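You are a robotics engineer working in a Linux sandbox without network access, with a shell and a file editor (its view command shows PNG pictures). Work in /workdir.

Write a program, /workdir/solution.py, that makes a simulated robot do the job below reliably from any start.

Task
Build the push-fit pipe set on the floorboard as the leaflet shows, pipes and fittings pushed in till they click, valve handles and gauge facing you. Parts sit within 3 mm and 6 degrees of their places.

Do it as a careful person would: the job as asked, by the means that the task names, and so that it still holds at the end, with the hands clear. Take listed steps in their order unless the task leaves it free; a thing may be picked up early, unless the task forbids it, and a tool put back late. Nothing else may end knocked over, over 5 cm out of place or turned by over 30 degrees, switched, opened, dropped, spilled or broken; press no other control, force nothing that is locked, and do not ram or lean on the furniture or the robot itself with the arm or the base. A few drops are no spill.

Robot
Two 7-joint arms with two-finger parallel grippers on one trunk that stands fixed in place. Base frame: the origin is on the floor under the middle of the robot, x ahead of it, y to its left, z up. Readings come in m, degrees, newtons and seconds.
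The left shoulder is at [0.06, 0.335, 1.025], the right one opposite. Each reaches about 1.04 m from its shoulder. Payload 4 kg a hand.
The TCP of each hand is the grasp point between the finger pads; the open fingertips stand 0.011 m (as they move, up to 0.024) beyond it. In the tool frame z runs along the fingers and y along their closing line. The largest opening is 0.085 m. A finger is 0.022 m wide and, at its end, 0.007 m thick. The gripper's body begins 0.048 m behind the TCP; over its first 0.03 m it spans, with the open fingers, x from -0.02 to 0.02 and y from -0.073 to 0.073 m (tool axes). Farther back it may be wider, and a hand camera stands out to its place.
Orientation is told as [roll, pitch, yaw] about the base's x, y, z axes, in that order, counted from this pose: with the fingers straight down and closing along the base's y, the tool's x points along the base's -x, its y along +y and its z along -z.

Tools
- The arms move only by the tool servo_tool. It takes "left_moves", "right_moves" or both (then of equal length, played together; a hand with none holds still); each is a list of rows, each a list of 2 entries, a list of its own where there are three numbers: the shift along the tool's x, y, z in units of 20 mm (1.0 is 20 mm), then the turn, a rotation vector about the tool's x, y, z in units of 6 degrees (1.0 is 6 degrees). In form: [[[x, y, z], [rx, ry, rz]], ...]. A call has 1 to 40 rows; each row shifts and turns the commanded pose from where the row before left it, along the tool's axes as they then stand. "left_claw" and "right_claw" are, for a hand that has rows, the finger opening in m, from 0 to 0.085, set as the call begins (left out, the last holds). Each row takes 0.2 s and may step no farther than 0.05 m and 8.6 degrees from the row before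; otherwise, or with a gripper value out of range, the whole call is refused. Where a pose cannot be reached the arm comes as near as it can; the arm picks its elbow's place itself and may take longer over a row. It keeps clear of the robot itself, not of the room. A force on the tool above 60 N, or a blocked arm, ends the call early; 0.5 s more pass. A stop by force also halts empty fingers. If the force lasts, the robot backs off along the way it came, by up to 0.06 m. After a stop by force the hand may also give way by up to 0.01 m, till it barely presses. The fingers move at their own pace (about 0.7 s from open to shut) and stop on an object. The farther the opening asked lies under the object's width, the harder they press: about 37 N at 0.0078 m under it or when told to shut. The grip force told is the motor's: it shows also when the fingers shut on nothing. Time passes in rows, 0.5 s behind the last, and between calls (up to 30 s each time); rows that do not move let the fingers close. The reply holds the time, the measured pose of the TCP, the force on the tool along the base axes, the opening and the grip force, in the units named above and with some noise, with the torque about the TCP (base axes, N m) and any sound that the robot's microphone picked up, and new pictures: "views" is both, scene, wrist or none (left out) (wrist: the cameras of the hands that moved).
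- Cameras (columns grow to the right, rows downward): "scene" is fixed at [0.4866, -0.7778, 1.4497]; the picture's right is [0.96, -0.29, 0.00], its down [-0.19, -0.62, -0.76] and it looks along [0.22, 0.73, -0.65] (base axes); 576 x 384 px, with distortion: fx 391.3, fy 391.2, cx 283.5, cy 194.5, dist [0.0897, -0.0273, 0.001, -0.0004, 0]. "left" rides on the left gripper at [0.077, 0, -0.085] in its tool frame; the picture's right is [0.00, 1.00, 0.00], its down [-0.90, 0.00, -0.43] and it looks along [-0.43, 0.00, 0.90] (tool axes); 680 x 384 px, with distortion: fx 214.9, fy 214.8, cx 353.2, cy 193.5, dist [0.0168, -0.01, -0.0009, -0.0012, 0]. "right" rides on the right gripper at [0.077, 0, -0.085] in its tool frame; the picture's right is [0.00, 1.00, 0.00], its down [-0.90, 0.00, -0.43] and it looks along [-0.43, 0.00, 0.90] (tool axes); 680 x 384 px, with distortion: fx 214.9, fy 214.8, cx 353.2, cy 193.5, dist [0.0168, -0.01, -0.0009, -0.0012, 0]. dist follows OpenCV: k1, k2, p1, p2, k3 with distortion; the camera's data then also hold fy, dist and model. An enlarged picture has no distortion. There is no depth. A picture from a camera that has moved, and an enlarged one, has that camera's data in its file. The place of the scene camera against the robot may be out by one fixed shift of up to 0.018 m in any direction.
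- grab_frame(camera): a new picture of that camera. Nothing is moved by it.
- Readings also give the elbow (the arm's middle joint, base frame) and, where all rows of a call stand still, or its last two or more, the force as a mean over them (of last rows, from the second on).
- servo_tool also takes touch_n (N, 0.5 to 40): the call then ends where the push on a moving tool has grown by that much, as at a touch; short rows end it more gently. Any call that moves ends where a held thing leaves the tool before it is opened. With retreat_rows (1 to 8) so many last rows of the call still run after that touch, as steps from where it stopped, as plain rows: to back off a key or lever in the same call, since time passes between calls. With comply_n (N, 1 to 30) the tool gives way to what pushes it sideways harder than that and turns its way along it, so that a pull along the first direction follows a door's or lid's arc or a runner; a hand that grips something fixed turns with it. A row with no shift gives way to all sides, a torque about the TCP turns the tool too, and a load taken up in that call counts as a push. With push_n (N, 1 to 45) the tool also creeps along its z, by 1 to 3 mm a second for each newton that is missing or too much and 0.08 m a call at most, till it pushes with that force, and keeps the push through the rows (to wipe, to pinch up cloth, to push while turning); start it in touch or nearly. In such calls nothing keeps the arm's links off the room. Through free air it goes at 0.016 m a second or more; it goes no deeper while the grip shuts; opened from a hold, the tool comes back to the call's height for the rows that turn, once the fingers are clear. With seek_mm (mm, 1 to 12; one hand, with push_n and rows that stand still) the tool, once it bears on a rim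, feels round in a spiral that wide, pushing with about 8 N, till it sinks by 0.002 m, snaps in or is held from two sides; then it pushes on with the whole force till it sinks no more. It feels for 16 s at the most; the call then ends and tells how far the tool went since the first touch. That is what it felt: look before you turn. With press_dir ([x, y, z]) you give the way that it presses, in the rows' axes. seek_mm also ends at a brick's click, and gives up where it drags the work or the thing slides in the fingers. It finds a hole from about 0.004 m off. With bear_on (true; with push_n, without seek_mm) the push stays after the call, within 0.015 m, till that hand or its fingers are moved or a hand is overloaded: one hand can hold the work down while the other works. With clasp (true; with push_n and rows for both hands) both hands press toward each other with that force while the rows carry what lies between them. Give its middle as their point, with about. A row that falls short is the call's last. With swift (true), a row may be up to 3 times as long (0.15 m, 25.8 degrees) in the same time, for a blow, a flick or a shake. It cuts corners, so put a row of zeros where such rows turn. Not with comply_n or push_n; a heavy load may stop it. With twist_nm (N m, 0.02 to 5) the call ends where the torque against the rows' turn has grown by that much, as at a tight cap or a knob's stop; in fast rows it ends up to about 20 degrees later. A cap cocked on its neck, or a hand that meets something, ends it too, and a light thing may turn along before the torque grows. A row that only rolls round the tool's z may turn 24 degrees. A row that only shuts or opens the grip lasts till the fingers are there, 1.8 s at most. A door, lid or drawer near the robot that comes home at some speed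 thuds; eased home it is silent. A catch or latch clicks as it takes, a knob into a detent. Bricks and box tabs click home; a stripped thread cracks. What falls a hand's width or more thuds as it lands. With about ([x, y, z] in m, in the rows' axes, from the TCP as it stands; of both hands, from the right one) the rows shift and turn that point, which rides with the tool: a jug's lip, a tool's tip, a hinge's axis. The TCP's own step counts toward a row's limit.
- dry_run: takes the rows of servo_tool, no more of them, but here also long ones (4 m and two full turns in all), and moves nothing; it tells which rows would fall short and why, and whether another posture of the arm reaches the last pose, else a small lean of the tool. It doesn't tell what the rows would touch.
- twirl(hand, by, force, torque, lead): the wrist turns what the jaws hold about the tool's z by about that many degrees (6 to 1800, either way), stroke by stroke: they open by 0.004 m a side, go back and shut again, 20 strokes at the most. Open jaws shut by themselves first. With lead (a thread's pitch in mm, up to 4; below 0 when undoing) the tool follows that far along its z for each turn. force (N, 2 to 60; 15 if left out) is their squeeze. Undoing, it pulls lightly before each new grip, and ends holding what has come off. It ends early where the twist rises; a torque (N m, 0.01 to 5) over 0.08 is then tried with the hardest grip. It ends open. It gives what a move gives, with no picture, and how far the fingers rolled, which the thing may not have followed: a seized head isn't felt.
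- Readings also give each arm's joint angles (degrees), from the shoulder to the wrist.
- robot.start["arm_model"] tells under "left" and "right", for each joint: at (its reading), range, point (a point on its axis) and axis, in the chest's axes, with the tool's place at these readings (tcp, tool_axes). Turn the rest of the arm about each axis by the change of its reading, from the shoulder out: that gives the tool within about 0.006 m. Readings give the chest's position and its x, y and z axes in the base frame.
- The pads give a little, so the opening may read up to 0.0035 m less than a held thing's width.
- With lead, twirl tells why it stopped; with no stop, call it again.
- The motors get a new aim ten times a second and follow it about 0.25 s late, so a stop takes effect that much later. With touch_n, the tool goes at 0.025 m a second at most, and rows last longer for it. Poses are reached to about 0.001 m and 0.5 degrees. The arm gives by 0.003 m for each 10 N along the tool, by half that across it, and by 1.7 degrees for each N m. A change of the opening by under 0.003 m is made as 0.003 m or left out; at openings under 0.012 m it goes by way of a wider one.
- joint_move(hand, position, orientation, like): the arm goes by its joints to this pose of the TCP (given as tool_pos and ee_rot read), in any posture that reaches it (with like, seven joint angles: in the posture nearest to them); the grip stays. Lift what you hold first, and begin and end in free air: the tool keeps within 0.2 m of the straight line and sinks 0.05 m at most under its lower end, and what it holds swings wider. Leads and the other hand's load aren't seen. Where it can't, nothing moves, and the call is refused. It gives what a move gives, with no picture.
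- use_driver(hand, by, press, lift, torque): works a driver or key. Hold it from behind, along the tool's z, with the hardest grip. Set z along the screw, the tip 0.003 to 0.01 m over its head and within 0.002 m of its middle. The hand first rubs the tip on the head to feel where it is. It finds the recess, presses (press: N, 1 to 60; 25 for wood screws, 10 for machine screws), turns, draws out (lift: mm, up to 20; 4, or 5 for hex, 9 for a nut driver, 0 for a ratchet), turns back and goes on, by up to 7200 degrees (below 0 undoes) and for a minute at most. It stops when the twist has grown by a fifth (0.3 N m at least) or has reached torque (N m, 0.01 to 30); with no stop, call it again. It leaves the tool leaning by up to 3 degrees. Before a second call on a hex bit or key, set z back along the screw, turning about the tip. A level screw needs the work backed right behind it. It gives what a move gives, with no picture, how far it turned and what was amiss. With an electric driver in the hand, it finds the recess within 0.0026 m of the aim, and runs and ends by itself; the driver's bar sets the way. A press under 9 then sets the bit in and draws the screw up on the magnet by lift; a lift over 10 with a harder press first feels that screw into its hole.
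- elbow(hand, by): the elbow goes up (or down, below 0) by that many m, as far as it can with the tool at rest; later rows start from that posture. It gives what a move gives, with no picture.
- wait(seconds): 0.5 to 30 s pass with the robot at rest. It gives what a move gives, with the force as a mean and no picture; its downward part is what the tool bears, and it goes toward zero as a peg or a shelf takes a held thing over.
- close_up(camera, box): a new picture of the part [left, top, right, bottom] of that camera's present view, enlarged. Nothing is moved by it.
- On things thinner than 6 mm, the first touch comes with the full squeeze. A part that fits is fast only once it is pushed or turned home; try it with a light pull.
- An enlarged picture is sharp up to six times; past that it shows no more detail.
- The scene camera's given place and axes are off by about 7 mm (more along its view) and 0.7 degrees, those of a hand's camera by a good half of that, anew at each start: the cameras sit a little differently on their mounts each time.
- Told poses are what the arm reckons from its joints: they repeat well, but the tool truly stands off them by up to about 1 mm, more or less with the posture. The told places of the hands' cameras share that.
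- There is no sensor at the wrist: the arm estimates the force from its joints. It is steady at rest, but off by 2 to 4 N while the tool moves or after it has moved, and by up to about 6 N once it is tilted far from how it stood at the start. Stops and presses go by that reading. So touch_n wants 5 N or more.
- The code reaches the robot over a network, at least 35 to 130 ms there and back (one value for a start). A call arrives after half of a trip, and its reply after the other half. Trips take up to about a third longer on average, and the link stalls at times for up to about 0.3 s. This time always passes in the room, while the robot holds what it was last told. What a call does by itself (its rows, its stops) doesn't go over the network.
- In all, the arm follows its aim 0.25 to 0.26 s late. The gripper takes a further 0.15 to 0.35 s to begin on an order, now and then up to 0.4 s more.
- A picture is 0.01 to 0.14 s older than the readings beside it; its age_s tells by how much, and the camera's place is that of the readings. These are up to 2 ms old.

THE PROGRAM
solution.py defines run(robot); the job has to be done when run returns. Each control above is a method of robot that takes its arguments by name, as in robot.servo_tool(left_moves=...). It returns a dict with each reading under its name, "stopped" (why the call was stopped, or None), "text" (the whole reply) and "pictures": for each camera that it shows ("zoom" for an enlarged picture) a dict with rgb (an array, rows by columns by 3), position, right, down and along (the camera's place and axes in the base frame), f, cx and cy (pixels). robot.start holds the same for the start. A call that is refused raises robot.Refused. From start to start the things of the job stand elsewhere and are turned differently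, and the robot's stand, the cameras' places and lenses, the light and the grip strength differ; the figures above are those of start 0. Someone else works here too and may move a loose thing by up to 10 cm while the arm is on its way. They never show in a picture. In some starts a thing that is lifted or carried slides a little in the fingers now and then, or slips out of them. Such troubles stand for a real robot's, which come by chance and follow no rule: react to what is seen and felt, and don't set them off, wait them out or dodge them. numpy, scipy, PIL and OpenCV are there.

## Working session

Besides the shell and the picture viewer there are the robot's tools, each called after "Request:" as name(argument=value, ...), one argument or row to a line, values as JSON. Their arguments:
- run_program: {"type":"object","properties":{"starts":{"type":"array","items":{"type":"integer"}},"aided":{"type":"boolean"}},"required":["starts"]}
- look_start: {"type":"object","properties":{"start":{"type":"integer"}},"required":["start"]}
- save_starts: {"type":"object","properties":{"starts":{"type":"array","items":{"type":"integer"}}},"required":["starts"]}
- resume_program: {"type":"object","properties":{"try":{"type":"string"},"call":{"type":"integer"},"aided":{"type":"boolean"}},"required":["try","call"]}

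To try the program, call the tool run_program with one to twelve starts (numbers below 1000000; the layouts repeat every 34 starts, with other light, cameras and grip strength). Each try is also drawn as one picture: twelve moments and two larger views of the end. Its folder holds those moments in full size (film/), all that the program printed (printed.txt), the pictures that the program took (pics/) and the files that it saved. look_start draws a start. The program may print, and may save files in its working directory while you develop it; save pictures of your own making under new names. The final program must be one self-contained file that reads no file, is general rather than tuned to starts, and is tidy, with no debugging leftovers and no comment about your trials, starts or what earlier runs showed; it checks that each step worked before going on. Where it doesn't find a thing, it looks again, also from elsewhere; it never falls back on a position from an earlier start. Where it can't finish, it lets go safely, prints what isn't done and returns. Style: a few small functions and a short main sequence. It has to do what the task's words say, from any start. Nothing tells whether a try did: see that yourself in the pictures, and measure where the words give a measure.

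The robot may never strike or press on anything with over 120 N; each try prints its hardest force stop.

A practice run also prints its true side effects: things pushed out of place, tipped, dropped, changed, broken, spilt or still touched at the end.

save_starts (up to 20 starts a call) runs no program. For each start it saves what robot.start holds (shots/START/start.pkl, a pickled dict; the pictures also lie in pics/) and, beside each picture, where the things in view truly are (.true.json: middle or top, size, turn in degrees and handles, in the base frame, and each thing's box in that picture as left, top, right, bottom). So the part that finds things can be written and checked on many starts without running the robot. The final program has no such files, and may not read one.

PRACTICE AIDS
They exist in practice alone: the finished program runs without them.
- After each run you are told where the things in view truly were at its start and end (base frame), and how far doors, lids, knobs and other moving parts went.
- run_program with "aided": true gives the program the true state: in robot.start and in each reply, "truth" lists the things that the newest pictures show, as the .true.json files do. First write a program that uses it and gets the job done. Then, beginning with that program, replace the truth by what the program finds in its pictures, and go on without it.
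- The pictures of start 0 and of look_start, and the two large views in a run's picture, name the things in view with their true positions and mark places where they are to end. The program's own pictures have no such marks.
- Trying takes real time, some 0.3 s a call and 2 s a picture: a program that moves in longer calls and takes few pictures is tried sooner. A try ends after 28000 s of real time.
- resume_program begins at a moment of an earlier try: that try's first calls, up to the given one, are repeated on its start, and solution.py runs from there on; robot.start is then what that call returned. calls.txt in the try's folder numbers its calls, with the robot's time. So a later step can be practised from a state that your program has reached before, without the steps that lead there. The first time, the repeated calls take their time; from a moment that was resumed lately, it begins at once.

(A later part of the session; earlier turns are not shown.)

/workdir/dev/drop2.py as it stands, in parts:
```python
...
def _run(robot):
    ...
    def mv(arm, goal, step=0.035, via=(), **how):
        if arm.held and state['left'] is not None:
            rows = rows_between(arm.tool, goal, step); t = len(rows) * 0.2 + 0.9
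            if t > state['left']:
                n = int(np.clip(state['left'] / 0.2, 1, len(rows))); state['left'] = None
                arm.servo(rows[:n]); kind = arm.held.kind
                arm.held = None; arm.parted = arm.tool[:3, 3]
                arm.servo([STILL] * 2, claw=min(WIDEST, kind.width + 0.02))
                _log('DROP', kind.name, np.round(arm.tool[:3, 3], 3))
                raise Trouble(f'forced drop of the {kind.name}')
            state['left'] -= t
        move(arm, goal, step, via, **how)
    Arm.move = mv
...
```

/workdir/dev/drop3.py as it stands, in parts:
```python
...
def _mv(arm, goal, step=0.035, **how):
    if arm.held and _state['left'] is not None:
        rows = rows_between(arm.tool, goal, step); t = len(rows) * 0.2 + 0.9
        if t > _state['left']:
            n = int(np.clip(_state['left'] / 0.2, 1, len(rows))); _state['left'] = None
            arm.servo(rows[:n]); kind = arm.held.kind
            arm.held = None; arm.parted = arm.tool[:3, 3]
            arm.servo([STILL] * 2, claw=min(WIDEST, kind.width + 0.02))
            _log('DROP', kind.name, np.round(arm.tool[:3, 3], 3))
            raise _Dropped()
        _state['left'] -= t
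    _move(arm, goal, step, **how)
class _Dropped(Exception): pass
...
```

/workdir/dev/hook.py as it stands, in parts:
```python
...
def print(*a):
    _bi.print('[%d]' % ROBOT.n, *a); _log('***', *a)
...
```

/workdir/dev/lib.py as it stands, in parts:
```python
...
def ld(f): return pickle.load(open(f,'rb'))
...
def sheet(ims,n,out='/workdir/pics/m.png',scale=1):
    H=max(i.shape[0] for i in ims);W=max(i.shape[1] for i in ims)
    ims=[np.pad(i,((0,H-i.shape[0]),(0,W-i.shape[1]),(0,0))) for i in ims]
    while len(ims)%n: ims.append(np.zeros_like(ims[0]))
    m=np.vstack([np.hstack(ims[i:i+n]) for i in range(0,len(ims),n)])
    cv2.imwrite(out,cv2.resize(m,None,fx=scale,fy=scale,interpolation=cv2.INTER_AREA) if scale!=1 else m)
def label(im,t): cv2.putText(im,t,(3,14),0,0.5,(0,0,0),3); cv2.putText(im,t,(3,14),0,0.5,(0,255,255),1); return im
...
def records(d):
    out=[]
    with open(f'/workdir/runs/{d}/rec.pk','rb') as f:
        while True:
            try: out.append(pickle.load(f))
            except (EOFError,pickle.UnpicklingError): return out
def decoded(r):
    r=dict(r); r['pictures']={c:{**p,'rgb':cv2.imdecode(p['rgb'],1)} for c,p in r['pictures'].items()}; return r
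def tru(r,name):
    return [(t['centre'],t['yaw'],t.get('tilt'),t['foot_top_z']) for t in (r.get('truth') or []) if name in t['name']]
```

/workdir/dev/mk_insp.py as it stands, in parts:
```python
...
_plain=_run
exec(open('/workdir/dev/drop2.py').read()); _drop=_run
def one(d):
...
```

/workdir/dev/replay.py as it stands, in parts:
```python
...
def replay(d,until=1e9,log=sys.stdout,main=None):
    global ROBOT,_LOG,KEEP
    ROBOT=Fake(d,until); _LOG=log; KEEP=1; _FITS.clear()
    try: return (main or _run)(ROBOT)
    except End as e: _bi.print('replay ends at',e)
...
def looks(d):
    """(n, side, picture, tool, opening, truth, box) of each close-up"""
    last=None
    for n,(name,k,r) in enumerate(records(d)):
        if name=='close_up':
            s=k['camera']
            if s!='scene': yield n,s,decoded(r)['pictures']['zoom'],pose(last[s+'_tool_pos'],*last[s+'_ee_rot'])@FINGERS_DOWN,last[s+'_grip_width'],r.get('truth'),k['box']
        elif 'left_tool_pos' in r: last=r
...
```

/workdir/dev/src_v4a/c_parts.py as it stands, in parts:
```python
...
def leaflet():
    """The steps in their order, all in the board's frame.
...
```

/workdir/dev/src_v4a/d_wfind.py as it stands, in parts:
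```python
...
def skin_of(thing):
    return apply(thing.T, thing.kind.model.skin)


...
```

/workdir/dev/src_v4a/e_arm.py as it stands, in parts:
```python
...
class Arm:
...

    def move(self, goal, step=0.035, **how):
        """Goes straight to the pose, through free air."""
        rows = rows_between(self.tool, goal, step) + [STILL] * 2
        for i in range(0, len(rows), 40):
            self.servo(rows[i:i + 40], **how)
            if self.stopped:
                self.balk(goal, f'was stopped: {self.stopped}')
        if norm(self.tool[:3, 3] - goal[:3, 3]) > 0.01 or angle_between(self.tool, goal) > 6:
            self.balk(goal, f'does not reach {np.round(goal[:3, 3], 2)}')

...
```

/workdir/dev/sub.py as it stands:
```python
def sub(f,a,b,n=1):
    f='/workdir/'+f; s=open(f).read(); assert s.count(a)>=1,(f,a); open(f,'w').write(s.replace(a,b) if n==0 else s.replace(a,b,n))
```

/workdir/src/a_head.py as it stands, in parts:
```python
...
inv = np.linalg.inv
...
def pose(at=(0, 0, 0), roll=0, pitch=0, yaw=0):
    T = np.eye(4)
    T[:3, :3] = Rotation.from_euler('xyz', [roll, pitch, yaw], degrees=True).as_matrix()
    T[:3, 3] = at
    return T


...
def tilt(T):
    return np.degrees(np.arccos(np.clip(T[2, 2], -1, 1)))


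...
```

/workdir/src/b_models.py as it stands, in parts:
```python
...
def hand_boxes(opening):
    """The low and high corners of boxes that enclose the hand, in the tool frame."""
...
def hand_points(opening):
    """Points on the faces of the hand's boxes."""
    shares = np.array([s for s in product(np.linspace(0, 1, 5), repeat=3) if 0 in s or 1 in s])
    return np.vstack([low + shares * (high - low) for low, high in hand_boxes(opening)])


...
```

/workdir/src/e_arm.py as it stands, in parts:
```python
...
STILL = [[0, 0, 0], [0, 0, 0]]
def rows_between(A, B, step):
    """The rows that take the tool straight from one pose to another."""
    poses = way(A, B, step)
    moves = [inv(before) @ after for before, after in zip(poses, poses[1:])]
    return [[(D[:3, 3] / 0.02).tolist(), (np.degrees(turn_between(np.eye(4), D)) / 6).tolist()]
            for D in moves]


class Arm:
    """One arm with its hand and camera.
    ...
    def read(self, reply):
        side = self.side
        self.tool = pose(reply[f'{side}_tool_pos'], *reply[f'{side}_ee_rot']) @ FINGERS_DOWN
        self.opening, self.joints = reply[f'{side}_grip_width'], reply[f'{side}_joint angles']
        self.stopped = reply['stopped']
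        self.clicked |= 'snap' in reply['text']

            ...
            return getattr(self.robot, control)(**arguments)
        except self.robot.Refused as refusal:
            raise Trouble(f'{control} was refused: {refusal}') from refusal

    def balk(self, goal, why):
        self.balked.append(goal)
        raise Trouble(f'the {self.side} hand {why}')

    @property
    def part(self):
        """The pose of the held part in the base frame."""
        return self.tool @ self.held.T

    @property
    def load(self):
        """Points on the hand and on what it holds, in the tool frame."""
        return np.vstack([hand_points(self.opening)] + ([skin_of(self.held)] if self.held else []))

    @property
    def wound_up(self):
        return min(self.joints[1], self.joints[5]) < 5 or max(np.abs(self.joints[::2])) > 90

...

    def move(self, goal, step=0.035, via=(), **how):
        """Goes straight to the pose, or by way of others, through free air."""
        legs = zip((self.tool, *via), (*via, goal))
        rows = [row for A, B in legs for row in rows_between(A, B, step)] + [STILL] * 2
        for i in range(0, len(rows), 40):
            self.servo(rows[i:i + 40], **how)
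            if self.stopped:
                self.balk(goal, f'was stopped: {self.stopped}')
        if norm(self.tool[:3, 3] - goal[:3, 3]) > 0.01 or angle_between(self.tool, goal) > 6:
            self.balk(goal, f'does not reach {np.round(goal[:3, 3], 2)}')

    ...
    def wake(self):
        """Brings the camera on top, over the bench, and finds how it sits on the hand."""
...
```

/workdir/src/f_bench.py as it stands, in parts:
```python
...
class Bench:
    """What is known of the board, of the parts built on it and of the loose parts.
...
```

```bash
cd /workdir && awk '$1>=968 && $1<=1062' runs/035_start105/log.txt | cut -c1-170; echo; grep -v "examine  0\.[0-4]" runs/035_start85/log.txt | awk '$1>=44' | cut -c1-170 | head -50
```

```text
 968    press clicks 1 F[7.8 0.2 0.6] foot[705.4 -72.5 855.8] 
 969    fingers 48.4
 971    settle   0.82 d[ 0.2  0.3 -0.1] r[0.  0.  0.4]
 973 gauge loop at [ 826. -330.  800.] score 0.84 tilt 0: right direct cost 0.4 l35 y0 r-0
 975    pick     0.81 d[-0.2  0.2  1.4] r[-0.  -0.   0.1]
 977    feel short 0.7  F[ 2.  -0.9  1.8] 
 978    fingers 42.9
 979 *** the gauge loop slipped out of the fingers
 987    examine  0.53 gauge loop seed [ 812. -373.  746.] at [ 777. -331.  768.] tilt 100  (14s)
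 987 gauge loop at [ 777. -331.  768.] score 0.53 tilt 100: right RESCUE cost 21.1 l10 y4 r1
 989    pick     0.51 d[ 2.4 -1.2 -1.3] r[ 0.   0.  -0.5]
 991    feel short 1.3  F[ 0.8 -1.1  1.4] 
 992    fingers 42.9
 993    set down at [ 741. -329.  756.] tilt 90 l-0 y0 r-0
 994 *** the gauge loop slipped out of the fingers
1002    examine  0.70 gauge loop seed [ 744. -365.  753.] at [ 716. -329.  754.] tilt 92  (14s)
1002 gauge loop at [ 716. -329.  754.] score 0.70 tilt 92: right RESCUE cost 16.4 l62 y1 r1
1004    pick     0.84 d[-0.1  0.5  0.3] r[-0.  -0.  -0.8]
1006    feel short 1.0  F[ 3.2 -0.8  1.1] 
1007    fingers 42.9
1008    set down at [ 596. -390.  741.] tilt 0 l-30 y45 r0
1010    inspect  0.82 d[-0.8  0.1  0.5] r[-0.2 -0.1 -0.4]
1012    feel short 5.1 touch F[ 0.2 -1.4  0.4] foot[ 597.5 -389.2  742.1]
1013    fingers 56.1
1022    examine  0.89 gauge loop seed [ 576. -366.  753.] at [ 597. -390.  796.] tilt 0  (14s)
1022 gauge loop at [ 597. -390.  796.] score 0.89 tilt 0: right direct cost 2.2 l35 y45 r0
1024    pick     0.92 d[-0.4  0.1  0.1] r[-0.   0.   0.1]
1026    feel short 1.2  F[ 1.5 -0.5  1.7] 
1027    fingers 42.9
1030    inspect  0.44 d[ 9.2  0.  -2.1] r[0.4 0.9 0.2]
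1031    aim      0.77 d[-0.4 -0.3  0.1] r[ 0. -0. -0.]
1033    inspect  0.69 d[ 3.5 -0.  -0.6] r[-1.4 -6.8 -0.1]
1035    feel short 1.1  F[2.1 0.8 1. ] foot[704.6 -30.  902.4]
1039    press clicks 0 F[4.2 1.1 1.7] foot[697.4 -31.8 844.1] 
1040    fingers 57.2
1042    settle   0.33 d[-1.3 -1.   1. ] r[-0.  -0.  -0.5]
1044    settle   0.28 d[ 3.3 -0.7 -0.1] r[0.  0.  0.4]
1046    settle   0.28 d[-1.   0.7  0.4] r[ 0.   0.  -1.1]
1047 *** the gauge loop is not home
1055    examine  0.00 gauge loop seed [ 792. -117.  746.] at [ 801. -110.  754.] tilt 9  (12s)
1060    examine  0.00 gauge loop seed [503. 122. 781.] at [499. 100. 756.] tilt 5  (14s)

  44 DROP thin red pipe [0.731 0.184 0.893] [0.661 0.105 0.895] 4 10
  44 *** forced drop of the thin red pipe
  52    examine  0.85 thin red pipe seed [734. 214. 746.] at [735. 220. 747.] tilt 90 TRUE off [-0. -0. -1.] tilt 90 yaw 170
  52 thin red pipe at [735. 220. 747.] score 0.85 tilt 90: left SWEEP 90 cost 49.8 l15 y-90 r0 (12s)
  55    feel short 0.8  F[0.1 1.2 0.9] 
  56    feel short 16.4 touch F[0.4 0.  0. ] 
  66    examine  0.77 thin red pipe seed [730. 270. 746.] at [728. 261. 747.] tilt 90 TRUE off [-1.  0.  0.] tilt 90 yaw 174
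  66 thin red pipe at [728. 261. 747.] score 0.77 tilt 90: left RESCUE cost 51.7 l-20 y84 r-0 (7s)
  69    pick     0.84 d[-1.  -0.1  0.3] r[ 0.  0. -0.]
  71    feel short 11.1 touch F[ 0.3 -0.3  1. ] 
  71 *** the left hand met something on its way to the thin red pipe
  82    examine  0.77 thin red pipe seed [730. 270. 746.] at [728. 261. 747.] tilt 90 TRUE off [-1.  0. -0.] tilt 90 yaw 174
  82 thin red pipe at [728. 261. 747.] score 0.77 tilt 90: left RESCUE cost 54.6 l-0 y-96 r0 (19s)
  85    pick     0.84 d[-0.7 -0.3 -0.1] r[ 0.  0. -0.]
  87    feel short 18.9 touch F[-0.3  2.  -0.6] 
  87 *** the left hand met something on its way to the thin red pipe
  98    examine  0.80 thin red pipe seed [730. 274. 746.] at [728. 261. 748.] tilt 90 TRUE off [-1.  0.  1.] tilt 90 yaw 174
  98 thin red pipe at [728. 261. 748.] score 0.80 tilt 90: left RESCUE cost 49.9 l-0 y-96 r-15 (26s)
 101    pick     0.84 d[ 1.1 -0.1 -0.3] r[ 0.  0. -0.]
 103    feel short 15.2 touch F[-1.   0.2  2.5] 
 103 *** the left hand met something on its way to the thin red pipe
 114    examine  0.76 thin red pipe seed [730. 274. 746.] at [728. 261. 747.] tilt 91 TRUE off [-1. -0.  0.] tilt 90 yaw 174
 114 thin red pipe at [728. 261. 747.] score 0.76 tilt 91: left SWEEP -75 cost 43.0 l0 y30 r0 (32s)
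 117    feel short 1.1  F[-0.2  0.8 -0.9] 
 118    feel short 39.3 touch F[-0.4  2.1  0.7] 
 128    examine  0.82 thin red pipe seed [730. 258. 746.] at [732. 258. 747.] tilt 90 TRUE off [-0.  0.  0.] tilt 90 yaw 169
 128 thin red pipe at [732. 258. 747.] score 0.82 tilt 90: left RESCUE cost 55.6 l-20 y-101 r0 (22s)
 131    pick     0.85 d[ 0.3 -0.2  0.2] r[ 0.  0. -0.]
 133    feel short 23.9 touch F[-0.1  1.4  1.5] 
 133 *** the left hand met something on its way to the thin red pipe
 144    examine  0.82 thin red pipe seed [730. 258. 746.] at [732. 258. 748.] tilt 89 TRUE off [-0.  0.  1.] tilt 90 yaw 169
 144 thin red pipe at [732. 258. 748.] score 0.82 tilt 89: left SWEEP -90 cost 46.8 l15 y-0 r0 (25s)
 147    feel short 1.1  F[-0.1  1.1 -0.6] 
 148    feel short 0.3  F[1.4 0.1 1.1] 
 158    examine  0.87 thin red pipe seed [730. 210. 753.] at [733. 208. 747.] tilt 89 TRUE off [-0. -0.  0.] tilt 90 yaw 166 (3s)
 158 thin red pipe at [733. 208. 747.] score 0.87 tilt 89: left SWEEP -90 cost 57.7 l15 y-15 r0 (37s)
 161    feel short 0.4  F[2.4 1.5 0. ] 
 162    feel short 21.9 touch F[-1.7  4.4  0.4] 
 172    examine  0.90 thin red pipe seed [738. 198. 746.] at [735. 179. 747.] tilt 89 TRUE off [ 0.  0. -1.] tilt 90 yaw 170
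 172 thin red pipe at [735. 179. 747.] score 0.90 tilt 89: left RESCUE cost 48.0 l-1 y-100 r0 (9s)
 175    pick     0.78 d[0.8 0.4 1.1] r[ 0.  0. -0.]
 177    feel short 12.1 touch F[-0.2  0.4  1.8] 
 177 *** the left hand met something on its way to the thin red pipe
 188    examine  0.91 thin red pipe seed [734. 190. 753.] at [735. 179. 747.] tilt 89 TRUE off [ 0.  0. -1.] tilt 90 yaw 170
 188 thin red pipe at [735. 179. 747.] score 0.91 tilt 89: left RESCUE cost 49.6 l-19 y80 r0 (13s)
 190 *** the left hand does not reach [0.73 0.15 0.8 ]
 191 *** the left hand does not reach [0.74 0.15 0.85]
 202    examine  0.91 thin red pipe seed [738. 198. 746.] at [735. 179. 748.] tilt 89 TRUE off [-0.  0. -0.] tilt 90 yaw 170 (4s)
 202 thin red pipe at [735. 179. 748.] score 0.91 tilt 89: left RESCUE cost 46.7 l-1 y-101 r-15 (25s)
 205    pick     0.86 d[ 1.5 -0.5  1.1] r[-0.  0. -0.]
```

```bash
cd /workdir && grep -v "examine  0\.[0-4]" runs/035_start103/log.txt | awk '$1>=163' | cut -c1-170 | head -50; echo;  awk '$1>=387 && $1<=690' runs/035_start87/log.txt | grep "thin insert" | cut -c1-170 | head -30
```

```text
 163 DROP wide blue pipe [0.789 0.084 0.879] [0.79  0.004 0.878] 8 24
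 163 *** forced drop of the wide blue pipe
 172    examine  0.87 wide blue pipe seed [807.  10. 747.] at [808.  -5. 750.] tilt 90 TRUE off [ 0. -1. -1.] tilt 90 yaw -170
 172 wide blue pipe at [808.  -5. 750.] score 0.87 tilt 90: right SWEEP 120 cost 64.7 l30 y45 r0 (16s)
 176    feel short 0.9  F[ 3.2  0.2 -0.6] 
 177    feel short 0.8  F[ 1.8 -2.1 -0.4] 
 188    examine  0.87 wide blue pipe seed [787.  10. 747.] at [785.  31. 752.] tilt 89 TRUE off [ 0. -1.  1.] tilt 90 yaw -178
 188 wide blue pipe at [785.  31. 752.] score 0.87 tilt 89: right RESCUE cost 79.9 l-19 y-88 r-15 (42s)
 192    pick     0.73 d[0.2 0.1 1.1] r[-0.  0. -0.]
 194    feel short 19.6 touch F[1.2 0.2 1.7] 
 194 *** the right hand met something on its way to the wide blue pipe
 206    examine  0.82 wide blue pipe seed [787.  14. 747.] at [785.  31. 751.] tilt 89 TRUE off [ 0. -1. -0.] tilt 90 yaw -178 (3s)
 206 wide blue pipe at [785.  31. 751.] score 0.82 tilt 89: left SWEEP -105 cost 76.0 l15 y15 r0 (54s)
 209    feel short 0.4  F[ 0.4 -0.5 -0.5] 
 210    feel short 15.2 touch F[ 1.4  2.1 -0.8] 
 221    examine  0.83 wide blue pipe seed [783. -34. 747.] at [780. -11. 753.] tilt 89 TRUE off [1. 0. 2.] tilt 90 yaw -174 (3s)
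 221 wide blue pipe at [780. -11. 753.] score 0.83 tilt 89: right RESCUE cost 81.0 l-19 y-84 r-15 (54s)
 224    pick     0.77 d[ 0.4 -0.4  1.7] r[ 0.  0. -0.]
 226    feel short 19.3 touch F[2.5 0.8 1.5] 
 226 *** the right hand met something on its way to the wide blue pipe
 239    examine  0.81 wide blue pipe seed [783. -34. 747.] at [780. -11. 752.] tilt 89 TRUE off [1. 0. 1.] tilt 90 yaw -174 (6s)
 239 wide blue pipe at [780. -11. 752.] score 0.81 tilt 89: right RESCUE cost 84.9 l9 y96 r15 (63s)
 242    pick     0.80 d[ 0.9  0.1 -0.1] r[0. 0. 0.]
 244    feel short 24.5 touch F[ 5.8  1.5 -1.3] 
 244 *** the right hand met something on its way to the wide blue pipe
 257    examine  0.84 wide blue pipe seed [783. -30. 747.] at [780. -11. 753.] tilt 89 TRUE off [ 1. -0.  2.] tilt 90 yaw -174 (3s)
 257 wide blue pipe at [780. -11. 753.] score 0.84 tilt 89: right SWEEP 120 cost 73.7 l15 y15 r0 (62s)
 260    feel short 0.9  F[ 1.6 -1.3  1.2] 
 261    feel short 0.4  F[ 1.5  0.3 -1.1] 
 272    examine  0.84 wide blue pipe seed [771.  18. 747.] at [763.  -7. 751.] tilt 89 TRUE off [ 0. -0.  0.] tilt 90 yaw 169 (4s)
 272 wide blue pipe at [763.  -7. 751.] score 0.84 tilt 89: right RESCUE cost 73.8 l29 y79 r0 (74s)
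 275 *** the right hand was stopped: stopped in row 5 (right hand): the force on the tool passed its limit at 60 N (the readings are from after the stop); the commanded p
 289    examine  0.85 wide blue pipe seed [771.  18. 747.] at [763.  -7. 752.] tilt 90 TRUE off [ 0. -0.  1.] tilt 90 yaw 169 (5s)
 289 wide blue pipe at [763.  -7. 752.] score 0.85 tilt 90: right RESCUE cost 75.1 l-20 y-101 r-0 (81s)
 292 *** the right hand does not reach [ 0.76 -0.05  0.8 ]
 293 *** the right hand does not reach [ 0.76 -0.05  0.92]
 307    examine  0.84 wide blue pipe seed [771.  18. 747.] at [763.  -7. 751.] tilt 89 TRUE off [ 0. -0.  0.] tilt 90 yaw 169 (5s)
 307 wide blue pipe at [763.  -7. 751.] score 0.84 tilt 89: right RESCUE cost 78.1 l29 y79 r0 (73s)
 310 *** the right hand does not reach [ 0.76 -0.05  0.8 ]
 311 *** the right hand does not reach [ 0.76 -0.05  0.92]
 325    examine  0.84 wide blue pipe seed [771.  22. 747.] at [763.  -7. 751.] tilt 89 TRUE off [ 0. -0.  0.] tilt 90 yaw 169 (5s)
 325 wide blue pipe at [763.  -7. 751.] score 0.84 tilt 89: right SWEEP 60 cost 70.9 l15 y60 r0 (76s)
 328 *** the right hand does not reach [ 0.72 -0.08  0.8 ]
 329 *** the right hand does not reach [ 0.72 -0.07  0.86]
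 343    examine  0.85 wide blue pipe seed [771.  18. 747.] at [763.  -7. 752.] tilt 89 TRUE off [ 0. -0.  1.] tilt 90 yaw 169 (4s)
 343 wide blue pipe at [763.  -7. 752.] score 0.85 tilt 89: right RESCUE cost 81.8 l-19 y-101 r0 (75s)
 346 *** the right hand does not reach [ 0.76 -0.05  0.8 ]
 346 *** FAILED the wide blue pipe could not be fitted
 347 *** the right hand does not reach [ 0.76 -0.05  0.92]
 349 *** cpu 797 s

 387 DROP thin insert [0.631 0.104 0.9  ] [0.656 0.088 0.918] 8 11
 387 *** forced drop of the thin insert
 395    examine  0.21 thin insert seed [667. 103. 754.] at [670. 107. 770.] tilt 13 TRUE off [-8.  4. 24.] tilt 85 yaw -92 (3s)
 399    examine  0.05 thin insert seed [495.  82. 768.] at [503.  84. 769.] tilt 50 TRUE off [-175.  -19.   23.] tilt 85 yaw -92 (4s)
 403    examine  0.03 thin insert seed [495. 130. 768.] at [504. 110. 739.] tilt 13 TRUE off [-174.    7.   -7.] tilt 85 yaw -92 (3s)
 408    examine  0.45 thin insert seed [663. -50. 803.] at [679. -68. 786.] tilt 94 TRUE off [   1. -171.   40.] tilt 85 yaw -92 (3s)
 413    examine  0.03 thin insert seed [527. 122. 831.] at [521. 113. 836.] tilt 94 TRUE off [-157.   10.   90.] tilt 85 yaw -92
 419    examine  0.87 thin insert seed [642. 267. 763.] at [642. 267. 764.] tilt 2 TRUE off [-0.  0.  2.] tilt 0 yaw -90
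 419 thin insert at [642. 267. 764.] score 0.87 tilt 2: left direct cost 0.5 l26 y1 r-1
 539    examine  0.19 thin insert seed [ 680. -181.  796.] at [ 678. -185.  784.] tilt 174 TRUE off [ -27. -273.  -56.] tilt 0 yaw -90
 543    examine  0.23 thin insert seed [ 732. -185.  796.] at [ 730. -180.  786.] tilt 165 TRUE off [  25. -268.  -54.] tilt 0 yaw -90 (3s)
 548    examine  0.09 thin insert seed [883. 223. 824.] at [897. 210. 818.] tilt 54 TRUE off [192. 122. -22.] tilt 0 yaw -90 (3s)
 553    examine  0.22 thin insert seed [ 524. -190.  747.] at [ 506. -196.  742.] tilt 15 TRUE off [-172. -299.   -4.] tilt 85 yaw -92
 558    examine  0.18 thin insert seed [671. 107. 754.] at [670. 102. 760.] tilt 11 TRUE off [-8. -1. 14.] tilt 85 yaw -92
 579    examine  0.00 thin insert seed [ 692. -145.  747.] at [ 689. -140.  776.] tilt 0 TRUE off [ -16. -228.  -64.] tilt 0 yaw -90
 583    examine  0.18 thin insert seed [ 676. -185.  803.] at [ 678. -181.  783.] tilt 166 TRUE off [ -27. -269.  -57.] tilt 0 yaw -90 (4s)
 587    examine  0.41 thin insert seed [ 672. -161.  789.] at [ 680. -150.  777.] tilt 94 TRUE off [ -25. -238.  -63.] tilt 0 yaw -90 (3s)
 591    examine  0.20 thin insert seed [ 732. -181.  796.] at [ 733. -185.  785.] tilt 175 TRUE off [  28. -273.  -55.] tilt 0 yaw -90 (3s)
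 595    examine  0.47 thin insert seed [ 664. -134.  810.] at [ 679. -147.  788.] tilt 95 TRUE off [ -26. -235.  -52.] tilt 0 yaw -90
 623    examine  0.22 thin insert seed [ 676. -177.  789.] at [ 678. -181.  784.] tilt 167 TRUE off [ -27. -269.  -56.] tilt 0 yaw -90
 627    examine  0.15 thin insert seed [ 664. -146.  747.] at [ 673. -151.  777.] tilt 26 TRUE off [ -32. -239.  -63.] tilt 0 yaw -90
 631    examine  0.21 thin insert seed [ 732. -177.  789.] at [ 731. -180.  785.] tilt 163 TRUE off [  26. -268.  -55.] tilt 0 yaw -90 (3s)
 635    examine  0.24 thin insert seed [ 692. -197.  838.] at [ 699. -204.  860.] tilt 32 TRUE off [  -6. -292.   20.] tilt 0 yaw -90 (4s)
 639    examine  0.22 thin insert seed [ 693. -429.  747.] at [ 709. -416.  740.] tilt 7 TRUE off [   4. -504. -100.] tilt 0 yaw -90 (4s)
 649    examine  0.21 thin insert seed [ 732. -181.  796.] at [ 733. -185.  784.] tilt 176 TRUE off [  28. -273.  -56.] tilt 0 yaw -90
 653    examine  0.00 thin insert seed [ 793. -621.  768.] at [ 781. -622.  739.] tilt 9 TRUE off [  76. -710. -101.] tilt 0 yaw -90 (3s)
 657    examine  0.19 thin insert seed [ 680. -193.  810.] at [ 680. -185.  787.] tilt 173 TRUE off [ -25. -273.  -53.] tilt 0 yaw -90 (3s)
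 661    examine  0.00 thin insert seed [ 885. -557.  824.] at [ 882. -544.  828.] tilt 5 TRUE off [ 177. -632.  -12.] tilt 0 yaw -90 (3s)
 665    examine  0.00 thin insert seed [ 885. -593.  803.] at [ 896. -610.  782.] tilt 45 TRUE off [ 191. -698.  -58.] tilt 0 yaw -90 (3s)
 669    examine  0.19 thin insert seed [ 680. -181.  796.] at [ 678. -181.  784.] tilt 167 TRUE off [ -27. -269.  -56.] tilt 0 yaw -90
```

```bash
cd /workdir && cp -r src dev/src_v4_lowroute && python3 - <<'E'
exec(open('dev/sub.py').read())
import shutil
for f in ('a_head','b_models','f_bench'): shutil.copy(f'dev/src_v4a/{f}.py',f'src/{f}.py')
sub('src/e_arm.py','''    def move(self, goal, step=0.035, via=(), **how):
        """Goes straight to the pose, or by way of others, through free air."""
        legs = zip((self.tool, *via), (*via, goal))
        rows = [row for A, B in legs for row in rows_between(A, B, step)] + [STILL] * 2
''','''    def move(self, goal, step=0.035, **how):
        """Goes straight to the pose, through free air."""
        rows = rows_between(self.tool, goal, step) + [STILL] * 2
''')
sub('src/e_arm.py','''    @property
    def load(self):
        """Points on the hand and on what it holds, in the tool frame."""
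        return np.vstack([hand_points(self.opening)] + ([skin_of(self.held)] if self.held else []))

''','')
sub('dev/drop2.py','via=(), ',''); sub('dev/drop2.py','step, via, **how','step, **how')
E
diff -r src dev/src_v4a | head -120; cat dev/mk_insp.py dev/t23.py dev/t24.py
python3 - <<'E'
exec(open('/workdir/dev/lib.py').read())
R=records('035_start105'); ims=[]
for n in (1024,1030,1033,1042):
    r=decoded(R[n][2]); ims.append(label(r['pictures']['zoom']['rgb'][:,:,::-1].copy(),str(n))); print(n,tru(r,'loop'))
sheet(ims,2)
E
```

```text
diff -r src/e_arm.py dev/src_v4a/e_arm.py
94,96d93
<     def bear_down(self, force, rows=10, **how):
<         self.servo([STILL] * rows, push_n=force, press_dir=(-self.tool[2, :3]).tolist(), **how)
< 
101a99
>         down = (-self.tool[2, :3]).tolist()
104,105c102,103
<                 self.bear_down(force, comply_n=3)
<         self.bear_down(1, rows=5, comply_n=2)
---
>                 self.servo([STILL] * 10, push_n=force, comply_n=3, press_dir=down)
>         self.servo([STILL] * 5, push_n=1, comply_n=2, press_dir=down)
diff -r src/g_plan.py dev/src_v4a/g_plan.py
153,155c153,154
<     tolls = [over(0.06 + kind.size / 2, norm(points[:, :2] - spot[:2], axis=1).min()) / 0.003
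<              + norm(spot - arm.part[:3, 3]) / 0.15 + (bench.board[0, 3] - spot[0]) / 0.05
<              for spot in spots]
---
>     crowding = [over(0.06 + kind.size / 2, norm(points[:, :2] - spot[:2], axis=1).min()) / 0.003
>                 for spot in spots]
159c158
<         for spot, toll in zip(spots, tolls):
---
>         for spot, crowd in zip(spots, crowding):
161c160
<             plans.append(Plan(work + toll + fall / MM + strain(arm, T @ grasp), arm, T, grasp))
---
>             plans.append(Plan(work + crowd + fall / MM + strain(arm, T @ grasp), arm, T, grasp))
diff -r src/h_work.py dev/src_v4a/h_work.py
110,111c110,111
<     def tool(over_seat):
<         return seat @ pose(UP * over_seat) @ inv(arm.held.T)
---
>     def tool(height):
>         return seat @ pose(UP * height) @ inv(arm.held.T)
113,116c113
<     def height():
<         return arm.part[2, 3] - seat[2, 3]
< 
<     kind, caught = step.kind, min(step.depth - 0.006, 0.028)
---
>     kind = step.kind
120,123c117,118
<     arm.feel(tool(kind.drop - 0.003 * kind.clicks))
<     if height() > caught and kind.clicks:
<         arm.bear_down(8, seek_mm=5)
<     if height() > caught:
---
>     short = arm.feel(tool(kind.drop - 0.003 * kind.clicks))
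>     if short > step.depth - kind.drop - 0.006:
129c124
<     elif height() > kind.drop + 0.003:
---
>     elif short > 0.003:
"""collects the looks at held parts and at mouths from recorded runs: mk_insp.py out.pk runs..."""
exec(open('/workdir/dev/replay.py').read())
from multiprocessing import Pool
NAMES={'thin collar': 'thin pipe collar', 'wide collar': 'wide pipe collar', 'thin insert': 'thin pipe insert', 'wide insert': 'wide pipe insert', 'stop end': 'push-fit stop end','red valve': 'red service valve', 'blue valve': 'blue service valve', 'gauge loop': 'copper test loop'}
_plain=_run
exec(open('/workdir/dev/drop2.py').read()); _drop=_run
def one(d):
    global inspect, aim
    cv2.setNumThreads(1); out=[]; i0,a0=inspect,aim
    def vw():
        v=_FITS[-1][3]; return (dict(rgb=cv2.imencode('.png',v.rgb)[1],f=v.f,cx=v.centre[0],cy=v.centre[1]),v.camera,v.screens,v.wood)
    def ins(arm):
        kind,T=arm.held.kind,arm.part; n=ROBOT.n
        try: i0(arm)
        finally:
            if ROBOT.n>n:
                c=[t for t in ROBOT.last.get('truth') or [] if t['name']==NAMES.get(kind.name,kind.name)]
                t=min(c,key=lambda t:norm(t['centre']-T[:3,3])) if c else None
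                out.append(dict(who='inspect',d=d,n=ROBOT.n,name=kind.name,view=vw(),T=T,tool=arm.tool,res=_FITS[-1][6][1],score=_FITS[-1][6][0],truth=t)); _FITS.clear()
    def am(bench,arm,step,seat):
        n=ROBOT.n
        try: return a0(bench,arm,step,seat)
        finally:
            if ROBOT.n>n: out.append(dict(who='aim',d=d,n=ROBOT.n,step=len(bench.built),view=vw(),T=bench.board,tool=arm.tool,res=_FITS[-1][6][1],score=_FITS[-1][6][0]))
    inspect,aim=ins,am
    try: replay(d,log=open('/dev/null','w'),main=_drop if 'forced drops' in open(f'/workdir/runs/{d}/solution.py').read() else _plain)
    except Exception as e: _bi.print(d,repr(e))
    return out
if __name__=='__main__':
    with Pool(2,maxtasksperchild=1) as p: R=p.map(one,sys.argv[2:],1)
    E=[e for r in R for e in r]; pickle.dump(E,open(sys.argv[1],'wb')); _bi.print(len(E))
"""inspect on collected cases: t23.py cases.pk [filter]"""
exec(open('/workdir/dev/lib.py').read())
from multiprocessing import Pool
K={k.name:k for k in (*PIPES,*COLLARS,*INSERTS,STOP_END,*VALVES,LOOP)}
def mk(v): return View({**v[0],'rgb':cv2.imdecode(v[0]['rgb'],1)},*v[1:])
E=[e for f in sys.argv[1].split(',') for e in ld(f) if e['who']=='inspect' and (len(sys.argv)<3 or any(a in e['name']+' %s:%d'%(e['d'],e['n']) for a in sys.argv[2].split(',')))]
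class A:
    def __init__(s,e,T): s.tool,s.v=e['tool'],mk(e['view']); s.held=Thing(K[e['name']],inv(s.tool)@T,1); s.part=T
    def look(s,*a): return s.v
    def balk(s,*a): pass
def one(e):
    cv2.setNumThreads(1); k=K[e['name']]; a=A(e,e['T']); inspect(a); T=a.tool@a.held.T
    D=inv(e['T'])@T; r=np.degrees(Rotation.from_matrix(D[:3,:3]).as_rotvec()); D0=inv(e['T'])@e['res']; r0=np.degrees(Rotation.from_matrix(D0[:3,:3]).as_rotvec())
    t=e['truth']; err=(apply(T,k.middle+([-0.007,0,0] if k in VALVES else 0))-t['centre'])*1000 if t else np.zeros(3)
    txt='%s %d %-14s l%.0f score %.2f (%.2f) foot %s r %s (old %s %s) tilt %.1f true %s err %s'%(e['d'],e['n'],k.name,stance(a.tool)[0],a.held.score,e['score'],np.round(D[:3,3]*1000,1),np.round(r,1),np.round(D0[:3,3]*1000,1),np.round(r0,1),tilt(T),t and t['tilt'],np.round(err,1))
    return txt,label(draw({'rgb':a.v.rgb},a.v,k.model,T)[:,148:532].copy(),'%s %d %.2f'%(e['d'],e['n'],a.held.score)),r,err,a.held.score,D[:3,3]*1000,r0,D0[:3,3]*1000
if __name__=='__main__':
    with Pool(2) as p: R=p.map(one,E,1)
    B=[r for r in R if len(R)<9 or np.abs(r[2]).max()>1.2 or np.abs(r[3]).max()>2 or r[4]<0.5 or np.abs(r[6]).max()>1.2]
    for r in B: print(r[0])
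    print(len(R),'rms turn',np.std([r[2] for r in R],0),'old',np.std([r[6] for r in R],0),'foot',np.std([r[5] for r in R],0),'old',np.std([r[7] for r in R],0),'err',np.std([r[3] for r in R],0),'score %.2f'%np.mean([r[4] for r in R]))
    if B: sheet([r[1] for r in B[:12]],4,scale=0.9)
"""inspect from disturbed priors: t24.py cases.pk [filter]"""
exec(open('/workdir/dev/t23.py').read().split("def one")[0])
ref={}
for e in E:
    e['ref']=e['res']
E=[e for e in E if not (e['d']=='031_start68' and e['n']>100) and not (e['d']=='031_start71' and e['n'] in (122,125))][::int(__import__('os').environ.get('STEP',1))]
def one(e):
    cv2.setNumThreads(1); k=K[e['name']]; rnd=np.random.default_rng(e['n']+len(e['d'])); out=[]
    for big in (0,1):
        T=e['res']; tip,up,dx=rnd.uniform((-9,-2,-3),(9,8,3)) if big else rnd.uniform((-3,-1,-1),(3,3,1))
        T0=shifted(turned(T,e['tool'][:3,1]*np.radians(tip),apply(T,k.model.pivot)),np.array([dx,0,up])*MM)
        a=A(e,T0); t0=time.process_time(); inspect(a); dt=time.process_time()-t0; D=inv(T)@a.tool@a.held.T
        out.append((k.name.split()[-1],big,norm(D[:2,3])*1000,D[2,3]*1000,tilt(D),a.held.score,e['score'],dt,e['d'],e['n'],tip,up,dx))
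    return out
if __name__=='__main__':
    with Pool(2) as p: R=sum(p.map(one,E,1),[])
    for name in dict.fromkeys(r[0] for r in R):
        for big in (0,1):
            S=np.array([r[2:8] for r in R if r[0]==name and r[1]==big])
            print('%-7s big %d n %3d foot>1.2mm %2d >2.5 %2d  median foot %.2f tilt %.1f  tilt>3 %2d  dz>2 %2d  score lost>0.1 %2d time %.1f'%(name,big,len(S),(S[:,0]>1.2).sum(),(S[:,0]>2.5).sum(),np.median(S[:,0]),np.median(S[:,2]),(S[:,2]>3).sum(),(abs(S[:,1])>2).sum(),(S[:,4]-S[:,3]>0.1).sum(),S[:,5].mean()))
    pickle.dump(R,open('/tmp/t24.pk','wb'))
1024 []
1030 []
1033 []
1042 []
```

View /workdir/pics/m.png

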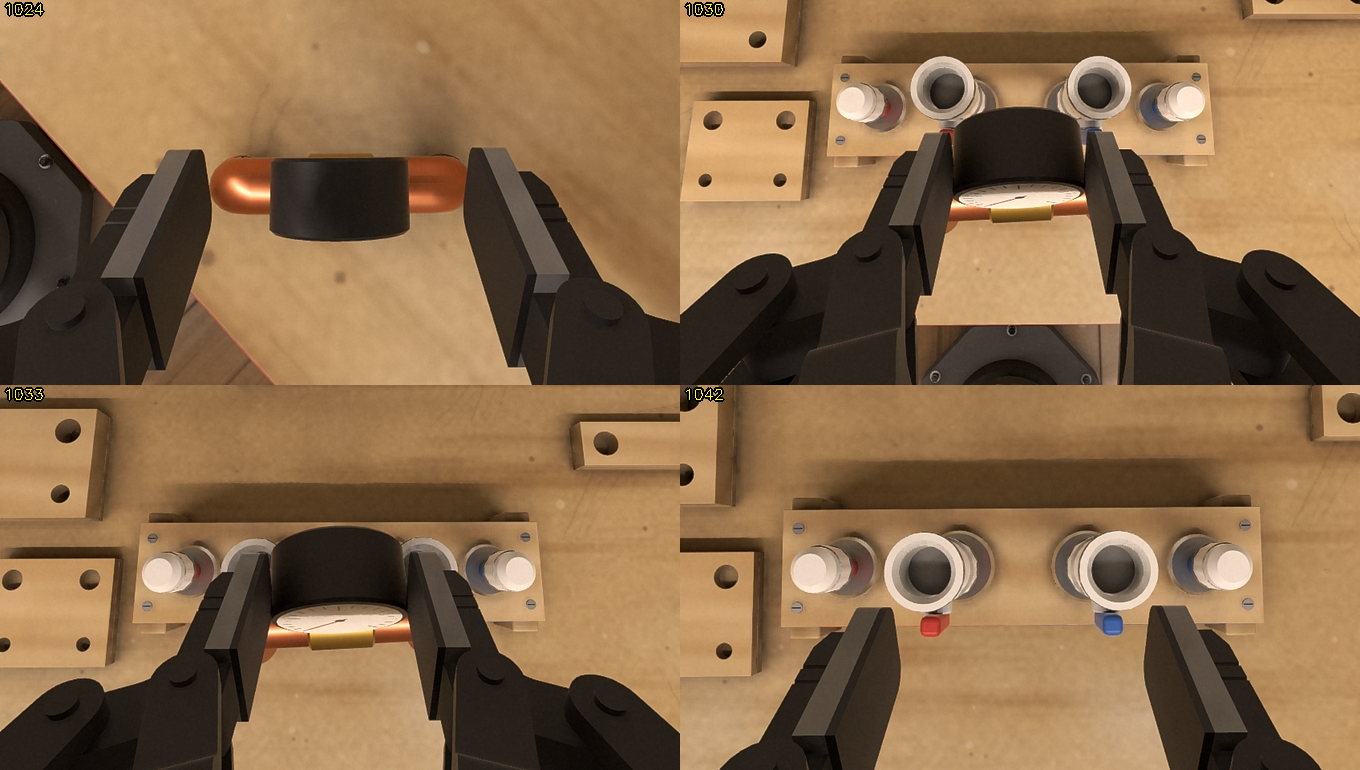

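```bash
cd /workdir && export OMP_NUM_THREADS=1 OPENBLAS_NUM_THREADS=1; time SRC=/workdir/dev/src_v4_lowroute python3 dev/mk_insp.py dev/insp034.pk 034_start81 034_start82 034_start83; cat > /tmp/a.py <<'E'
exec(open('/workdir/dev/replay.py').read())
import io
def main(robot):
    arms=[Arm(robot,s) for s in ('left','right')]
    for a in arms: a.wake()
    return Bench(arms,leaflet())
b=replay('035_start105',log=io.StringIO(),main=main); a=b.arms[1]
L={n:(s,p,tool,op,tr) for n,s,p,tool,op,tr,box in looks('035_start105')}; s=b.steps[-1]; out=[]
held=inv(L[1030][2])@b.board@s.seat@pose((-0.045,0,s.depth+0.02))
for n in (1030,1033):
    _,p,tool,op,tr=L[n]
    out.append(dict(who='inspect',d='035_start105',n=n,name='gauge loop',view=({**p,'rgb':cv2.imencode('.png',p['rgb'])[1]},tool@a.mount,[(tool,hand_boxes(op)),*a.screens],a.wood),T=tool@held,tool=tool,res=tool@held,score=0,truth=None))
pickle.dump(out,open('/workdir/dev/insp105.pk','wb'))
E
python3 /tmp/a.py; python3 - <<'E'
exec(open('/workdir/dev/lib.py').read())
E=[e for e in ld('dev/insp034.pk') if e['who']=='inspect' and e['truth'] and abs(e['truth']['tilt']-tilt(e['res']))>3 or e['who']=='inspect' and e['score']<0.55]
pickle.dump(E+ld('dev/insp105.pk'),open('dev/inspbig.pk','wb')); print(len(E))
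E
python3 dev/t23.py dev/inspbig.pk | cut -c1-200
```

```text
the left hand missed the thin collar
the left hand did not get the thin collar in
the right hand did not get the wide collar in
the left hand did not get the wide collar in
replay ends at 207 joint_move
the left hand did not get the thin collar in
the left hand did not get the wide collar in
the right hand does not see the wide collar where it was
the right hand did not get the thin collar in
the right hand did not get the thin collar in
the right hand did not get the thin collar in
the left hand did not get the thin insert in
the left hand did not get the wide insert in
the left hand did not get the wide insert in
replay ends at 350 joint_move
the left hand did not get the thin collar in
the left hand did not get the thin collar in
the left hand did not get the thin collar in
the right hand did not get the wide collar in
the left hand did not get the wide collar in
the left hand did not get the wide collar in
the left hand did not get the wide collar in
the right hand did not get the thin collar in
the left hand did not get the thin insert in
the left hand did not get the wide insert in
the left hand did not get the wide insert in
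the left hand did not get the thin insert in
the pipe set is built
173
21
034_start81 160 wide collar    l44 score 0.68 (0.68) foot [ 0.8  0.  -0.3] r [ 0.2 -8.6  0. ] (old [ 0.8  0.  -0.3] [ 0.2 -8.6  0. ]) tilt 7.9 true 12 err [-0.3 -1.8  1.1]
034_start81 226 thin collar    l25 score 0.41 (0.41) foot [-2.3 -0.1 -1.8] r [-0.1  0.9 -0. ] (old [-2.3 -0.1 -1.8] [-0.1  0.9 -0. ]) tilt 0.9 true 25 err [-1.9 -0.3 -2. ]
034_start81 229 thin collar    l26 score 0.40 (0.40) foot [2.1 0.1 0.3] r [-0.1 -0.6 -0. ] (old [2.1 0.1 0.3] [-0.1 -0.6 -0. ]) tilt 0.8 true 24 err [-0.6  1.3 -1.7]
034_start81 233 thin collar    l25 score 0.42 (0.42) foot [-2.1 -0.1 -0.1] r [-0. -0.  0.] (old [-2.1 -0.1 -0.1] [-0. -0.  0.]) tilt 0.3 true 24 err [-2.8  0.7 -2.6]
034_start81 236 thin collar    l25 score 0.42 (0.42) foot [-0.  -0.  -0.1] r [-0.   0.4  0. ] (old [-0.  -0.  -0.1] [-0.   0.4  0. ]) tilt 0.5 true 24 err [-2.8  0.8 -2.7]
034_start81 240 thin collar    l25 score 0.43 (0.43) foot [ 0.  -0.  -0.1] r [-0. -0.  0.] (old [ 0.  -0.  -0.1] [-0. -0.  0.]) tilt 0.2 true 25 err [-2.5  0.9 -2.1]
034_start81 295 thin insert    l25 score 0.50 (0.50) foot [0.1 0.  0.4] r [ 0.   0.1 -0. ] (old [0.1 0.  0.4] [ 0.   0.1 -0. ]) tilt 0.2 true 4 err [ 0.5 -1.2  1.4]
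034_start82 175 wide collar    l45 score 0.43 (0.43) foot [-0.5 -0.1 -2.1] r [-0.1  6.8  0. ] (old [-0.5 -0.1 -2.1] [-0.1  6.8  0. ]) tilt 6.9 true 15 err [-0.3 -0.6 -3. ]
034_start83 134 thin collar    l25 score 0.40 (0.40) foot [-2.   0.1 -0.5] r [0.1 4.1 0. ] (old [-2.   0.1 -0.5] [0.1 4.1 0. ]) tilt 4.2 true 38 err [-1.3  1.9 -1.3]
034_start83 137 thin collar    l29 score 0.45 (0.45) foot [-0.2 -0.  -0.4] r [ 0.1  1.4 -0. ] (old [-0.2 -0.  -0.4] [ 0.1  1.4 -0. ]) tilt 1.7 true 34 err [-1.6  1.5 -1.3]
034_start83 141 thin collar    l31 score 0.42 (0.42) foot [-0.1  0.  -0.1] r [0.  0.5 0. ] (old [-0.1  0.  -0.1] [0.  0.5 0. ]) tilt 0.6 true 32 err [-2.2  0.8 -1.4]
034_start83 144 thin collar    l31 score 0.43 (0.43) foot [-0.   0.  -0.1] r [ 0.1 -0.   0. ] (old [-0.   0.  -0.1] [ 0.1 -0.   0. ]) tilt 0.2 true 32 err [-2.4  0.4 -2.1]
034_start83 148 thin collar    l31 score 0.44 (0.44) foot [0.  0.  0.1] r [ 0.1  0.2 -0. ] (old [0.  0.  0.1] [ 0.1  0.2 -0. ]) tilt 0.5 true 32 err [-1.9  0.7 -2.1]
034_start83 231 wide collar    l34 score 0.41 (0.41) foot [-1.4  0.1 -0.7] r [-0.1 -1.8 -0. ] (old [-1.4  0.1 -0.7] [-0.1 -1.8 -0. ]) tilt 1.3 true 26 err [-1.5  0.3 -1.3]
034_start83 234 wide collar    l33 score 0.48 (0.48) foot [-0.3 -0.  -0.8] r [ 0.  -1.1  0. ] (old [-0.3 -0.  -0.8] [ 0.  -1.1  0. ]) tilt 1.4 true 27 err [-2.1  0.8 -1.7]
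034_start83 238 wide collar    l31 score 0.45 (0.45) foot [-0.  -0.   0.2] r [ 0.  -0.4  0. ] (old [-0.  -0.   0.2] [ 0.  -0.4  0. ]) tilt 0.3 true 29 err [-2.7 -0.  -1.8]
034_start83 241 wide collar    l31 score 0.46 (0.46) foot [ 0.  0. -0.] r [ 0.1  0.1 -0. ] (old [ 0.  0. -0.] [ 0.1  0.1 -0. ]) tilt 0.2 true 29 err [-1.9 -0.3 -1.5]
034_start83 245 wide collar    l31 score 0.44 (0.44) foot [-0.  0.  0.] r [ 0. -0.  0.] (old [-0.  0.  0.] [ 0. -0.  0.]) tilt 0.4 true 30 err [-2.4  0.7 -1.6]
035_start105 1030 gauge loop     l36 score 0.43 (0.00) foot [ 9.4  0.7 -2.6] r [0.4 0.7 0.1] (old [ 0.  0. -0.] [ 0. -0.  0.]) tilt 0.8 true None err [0. 0. 0.]
035_start105 1033 gauge loop     l36 score 0.48 (0.00) foot [-3.3  2.6  2. ] r [1.8 7.7 1.2] (old [0. 0. 0.] [ 0. -0.  0.]) tilt 7.5 true None err [0. 0. 0.]
23 rms turn [0.376 2.951 0.235] old [0.074 2.505 0.   ] foot [2.276 0.547 0.926] old [0.91  0.058 0.635] err [1.164 0.891 1.232] score 0.46
real	3m41.417s
user	5m37.471s
sys	0m0.944s
```

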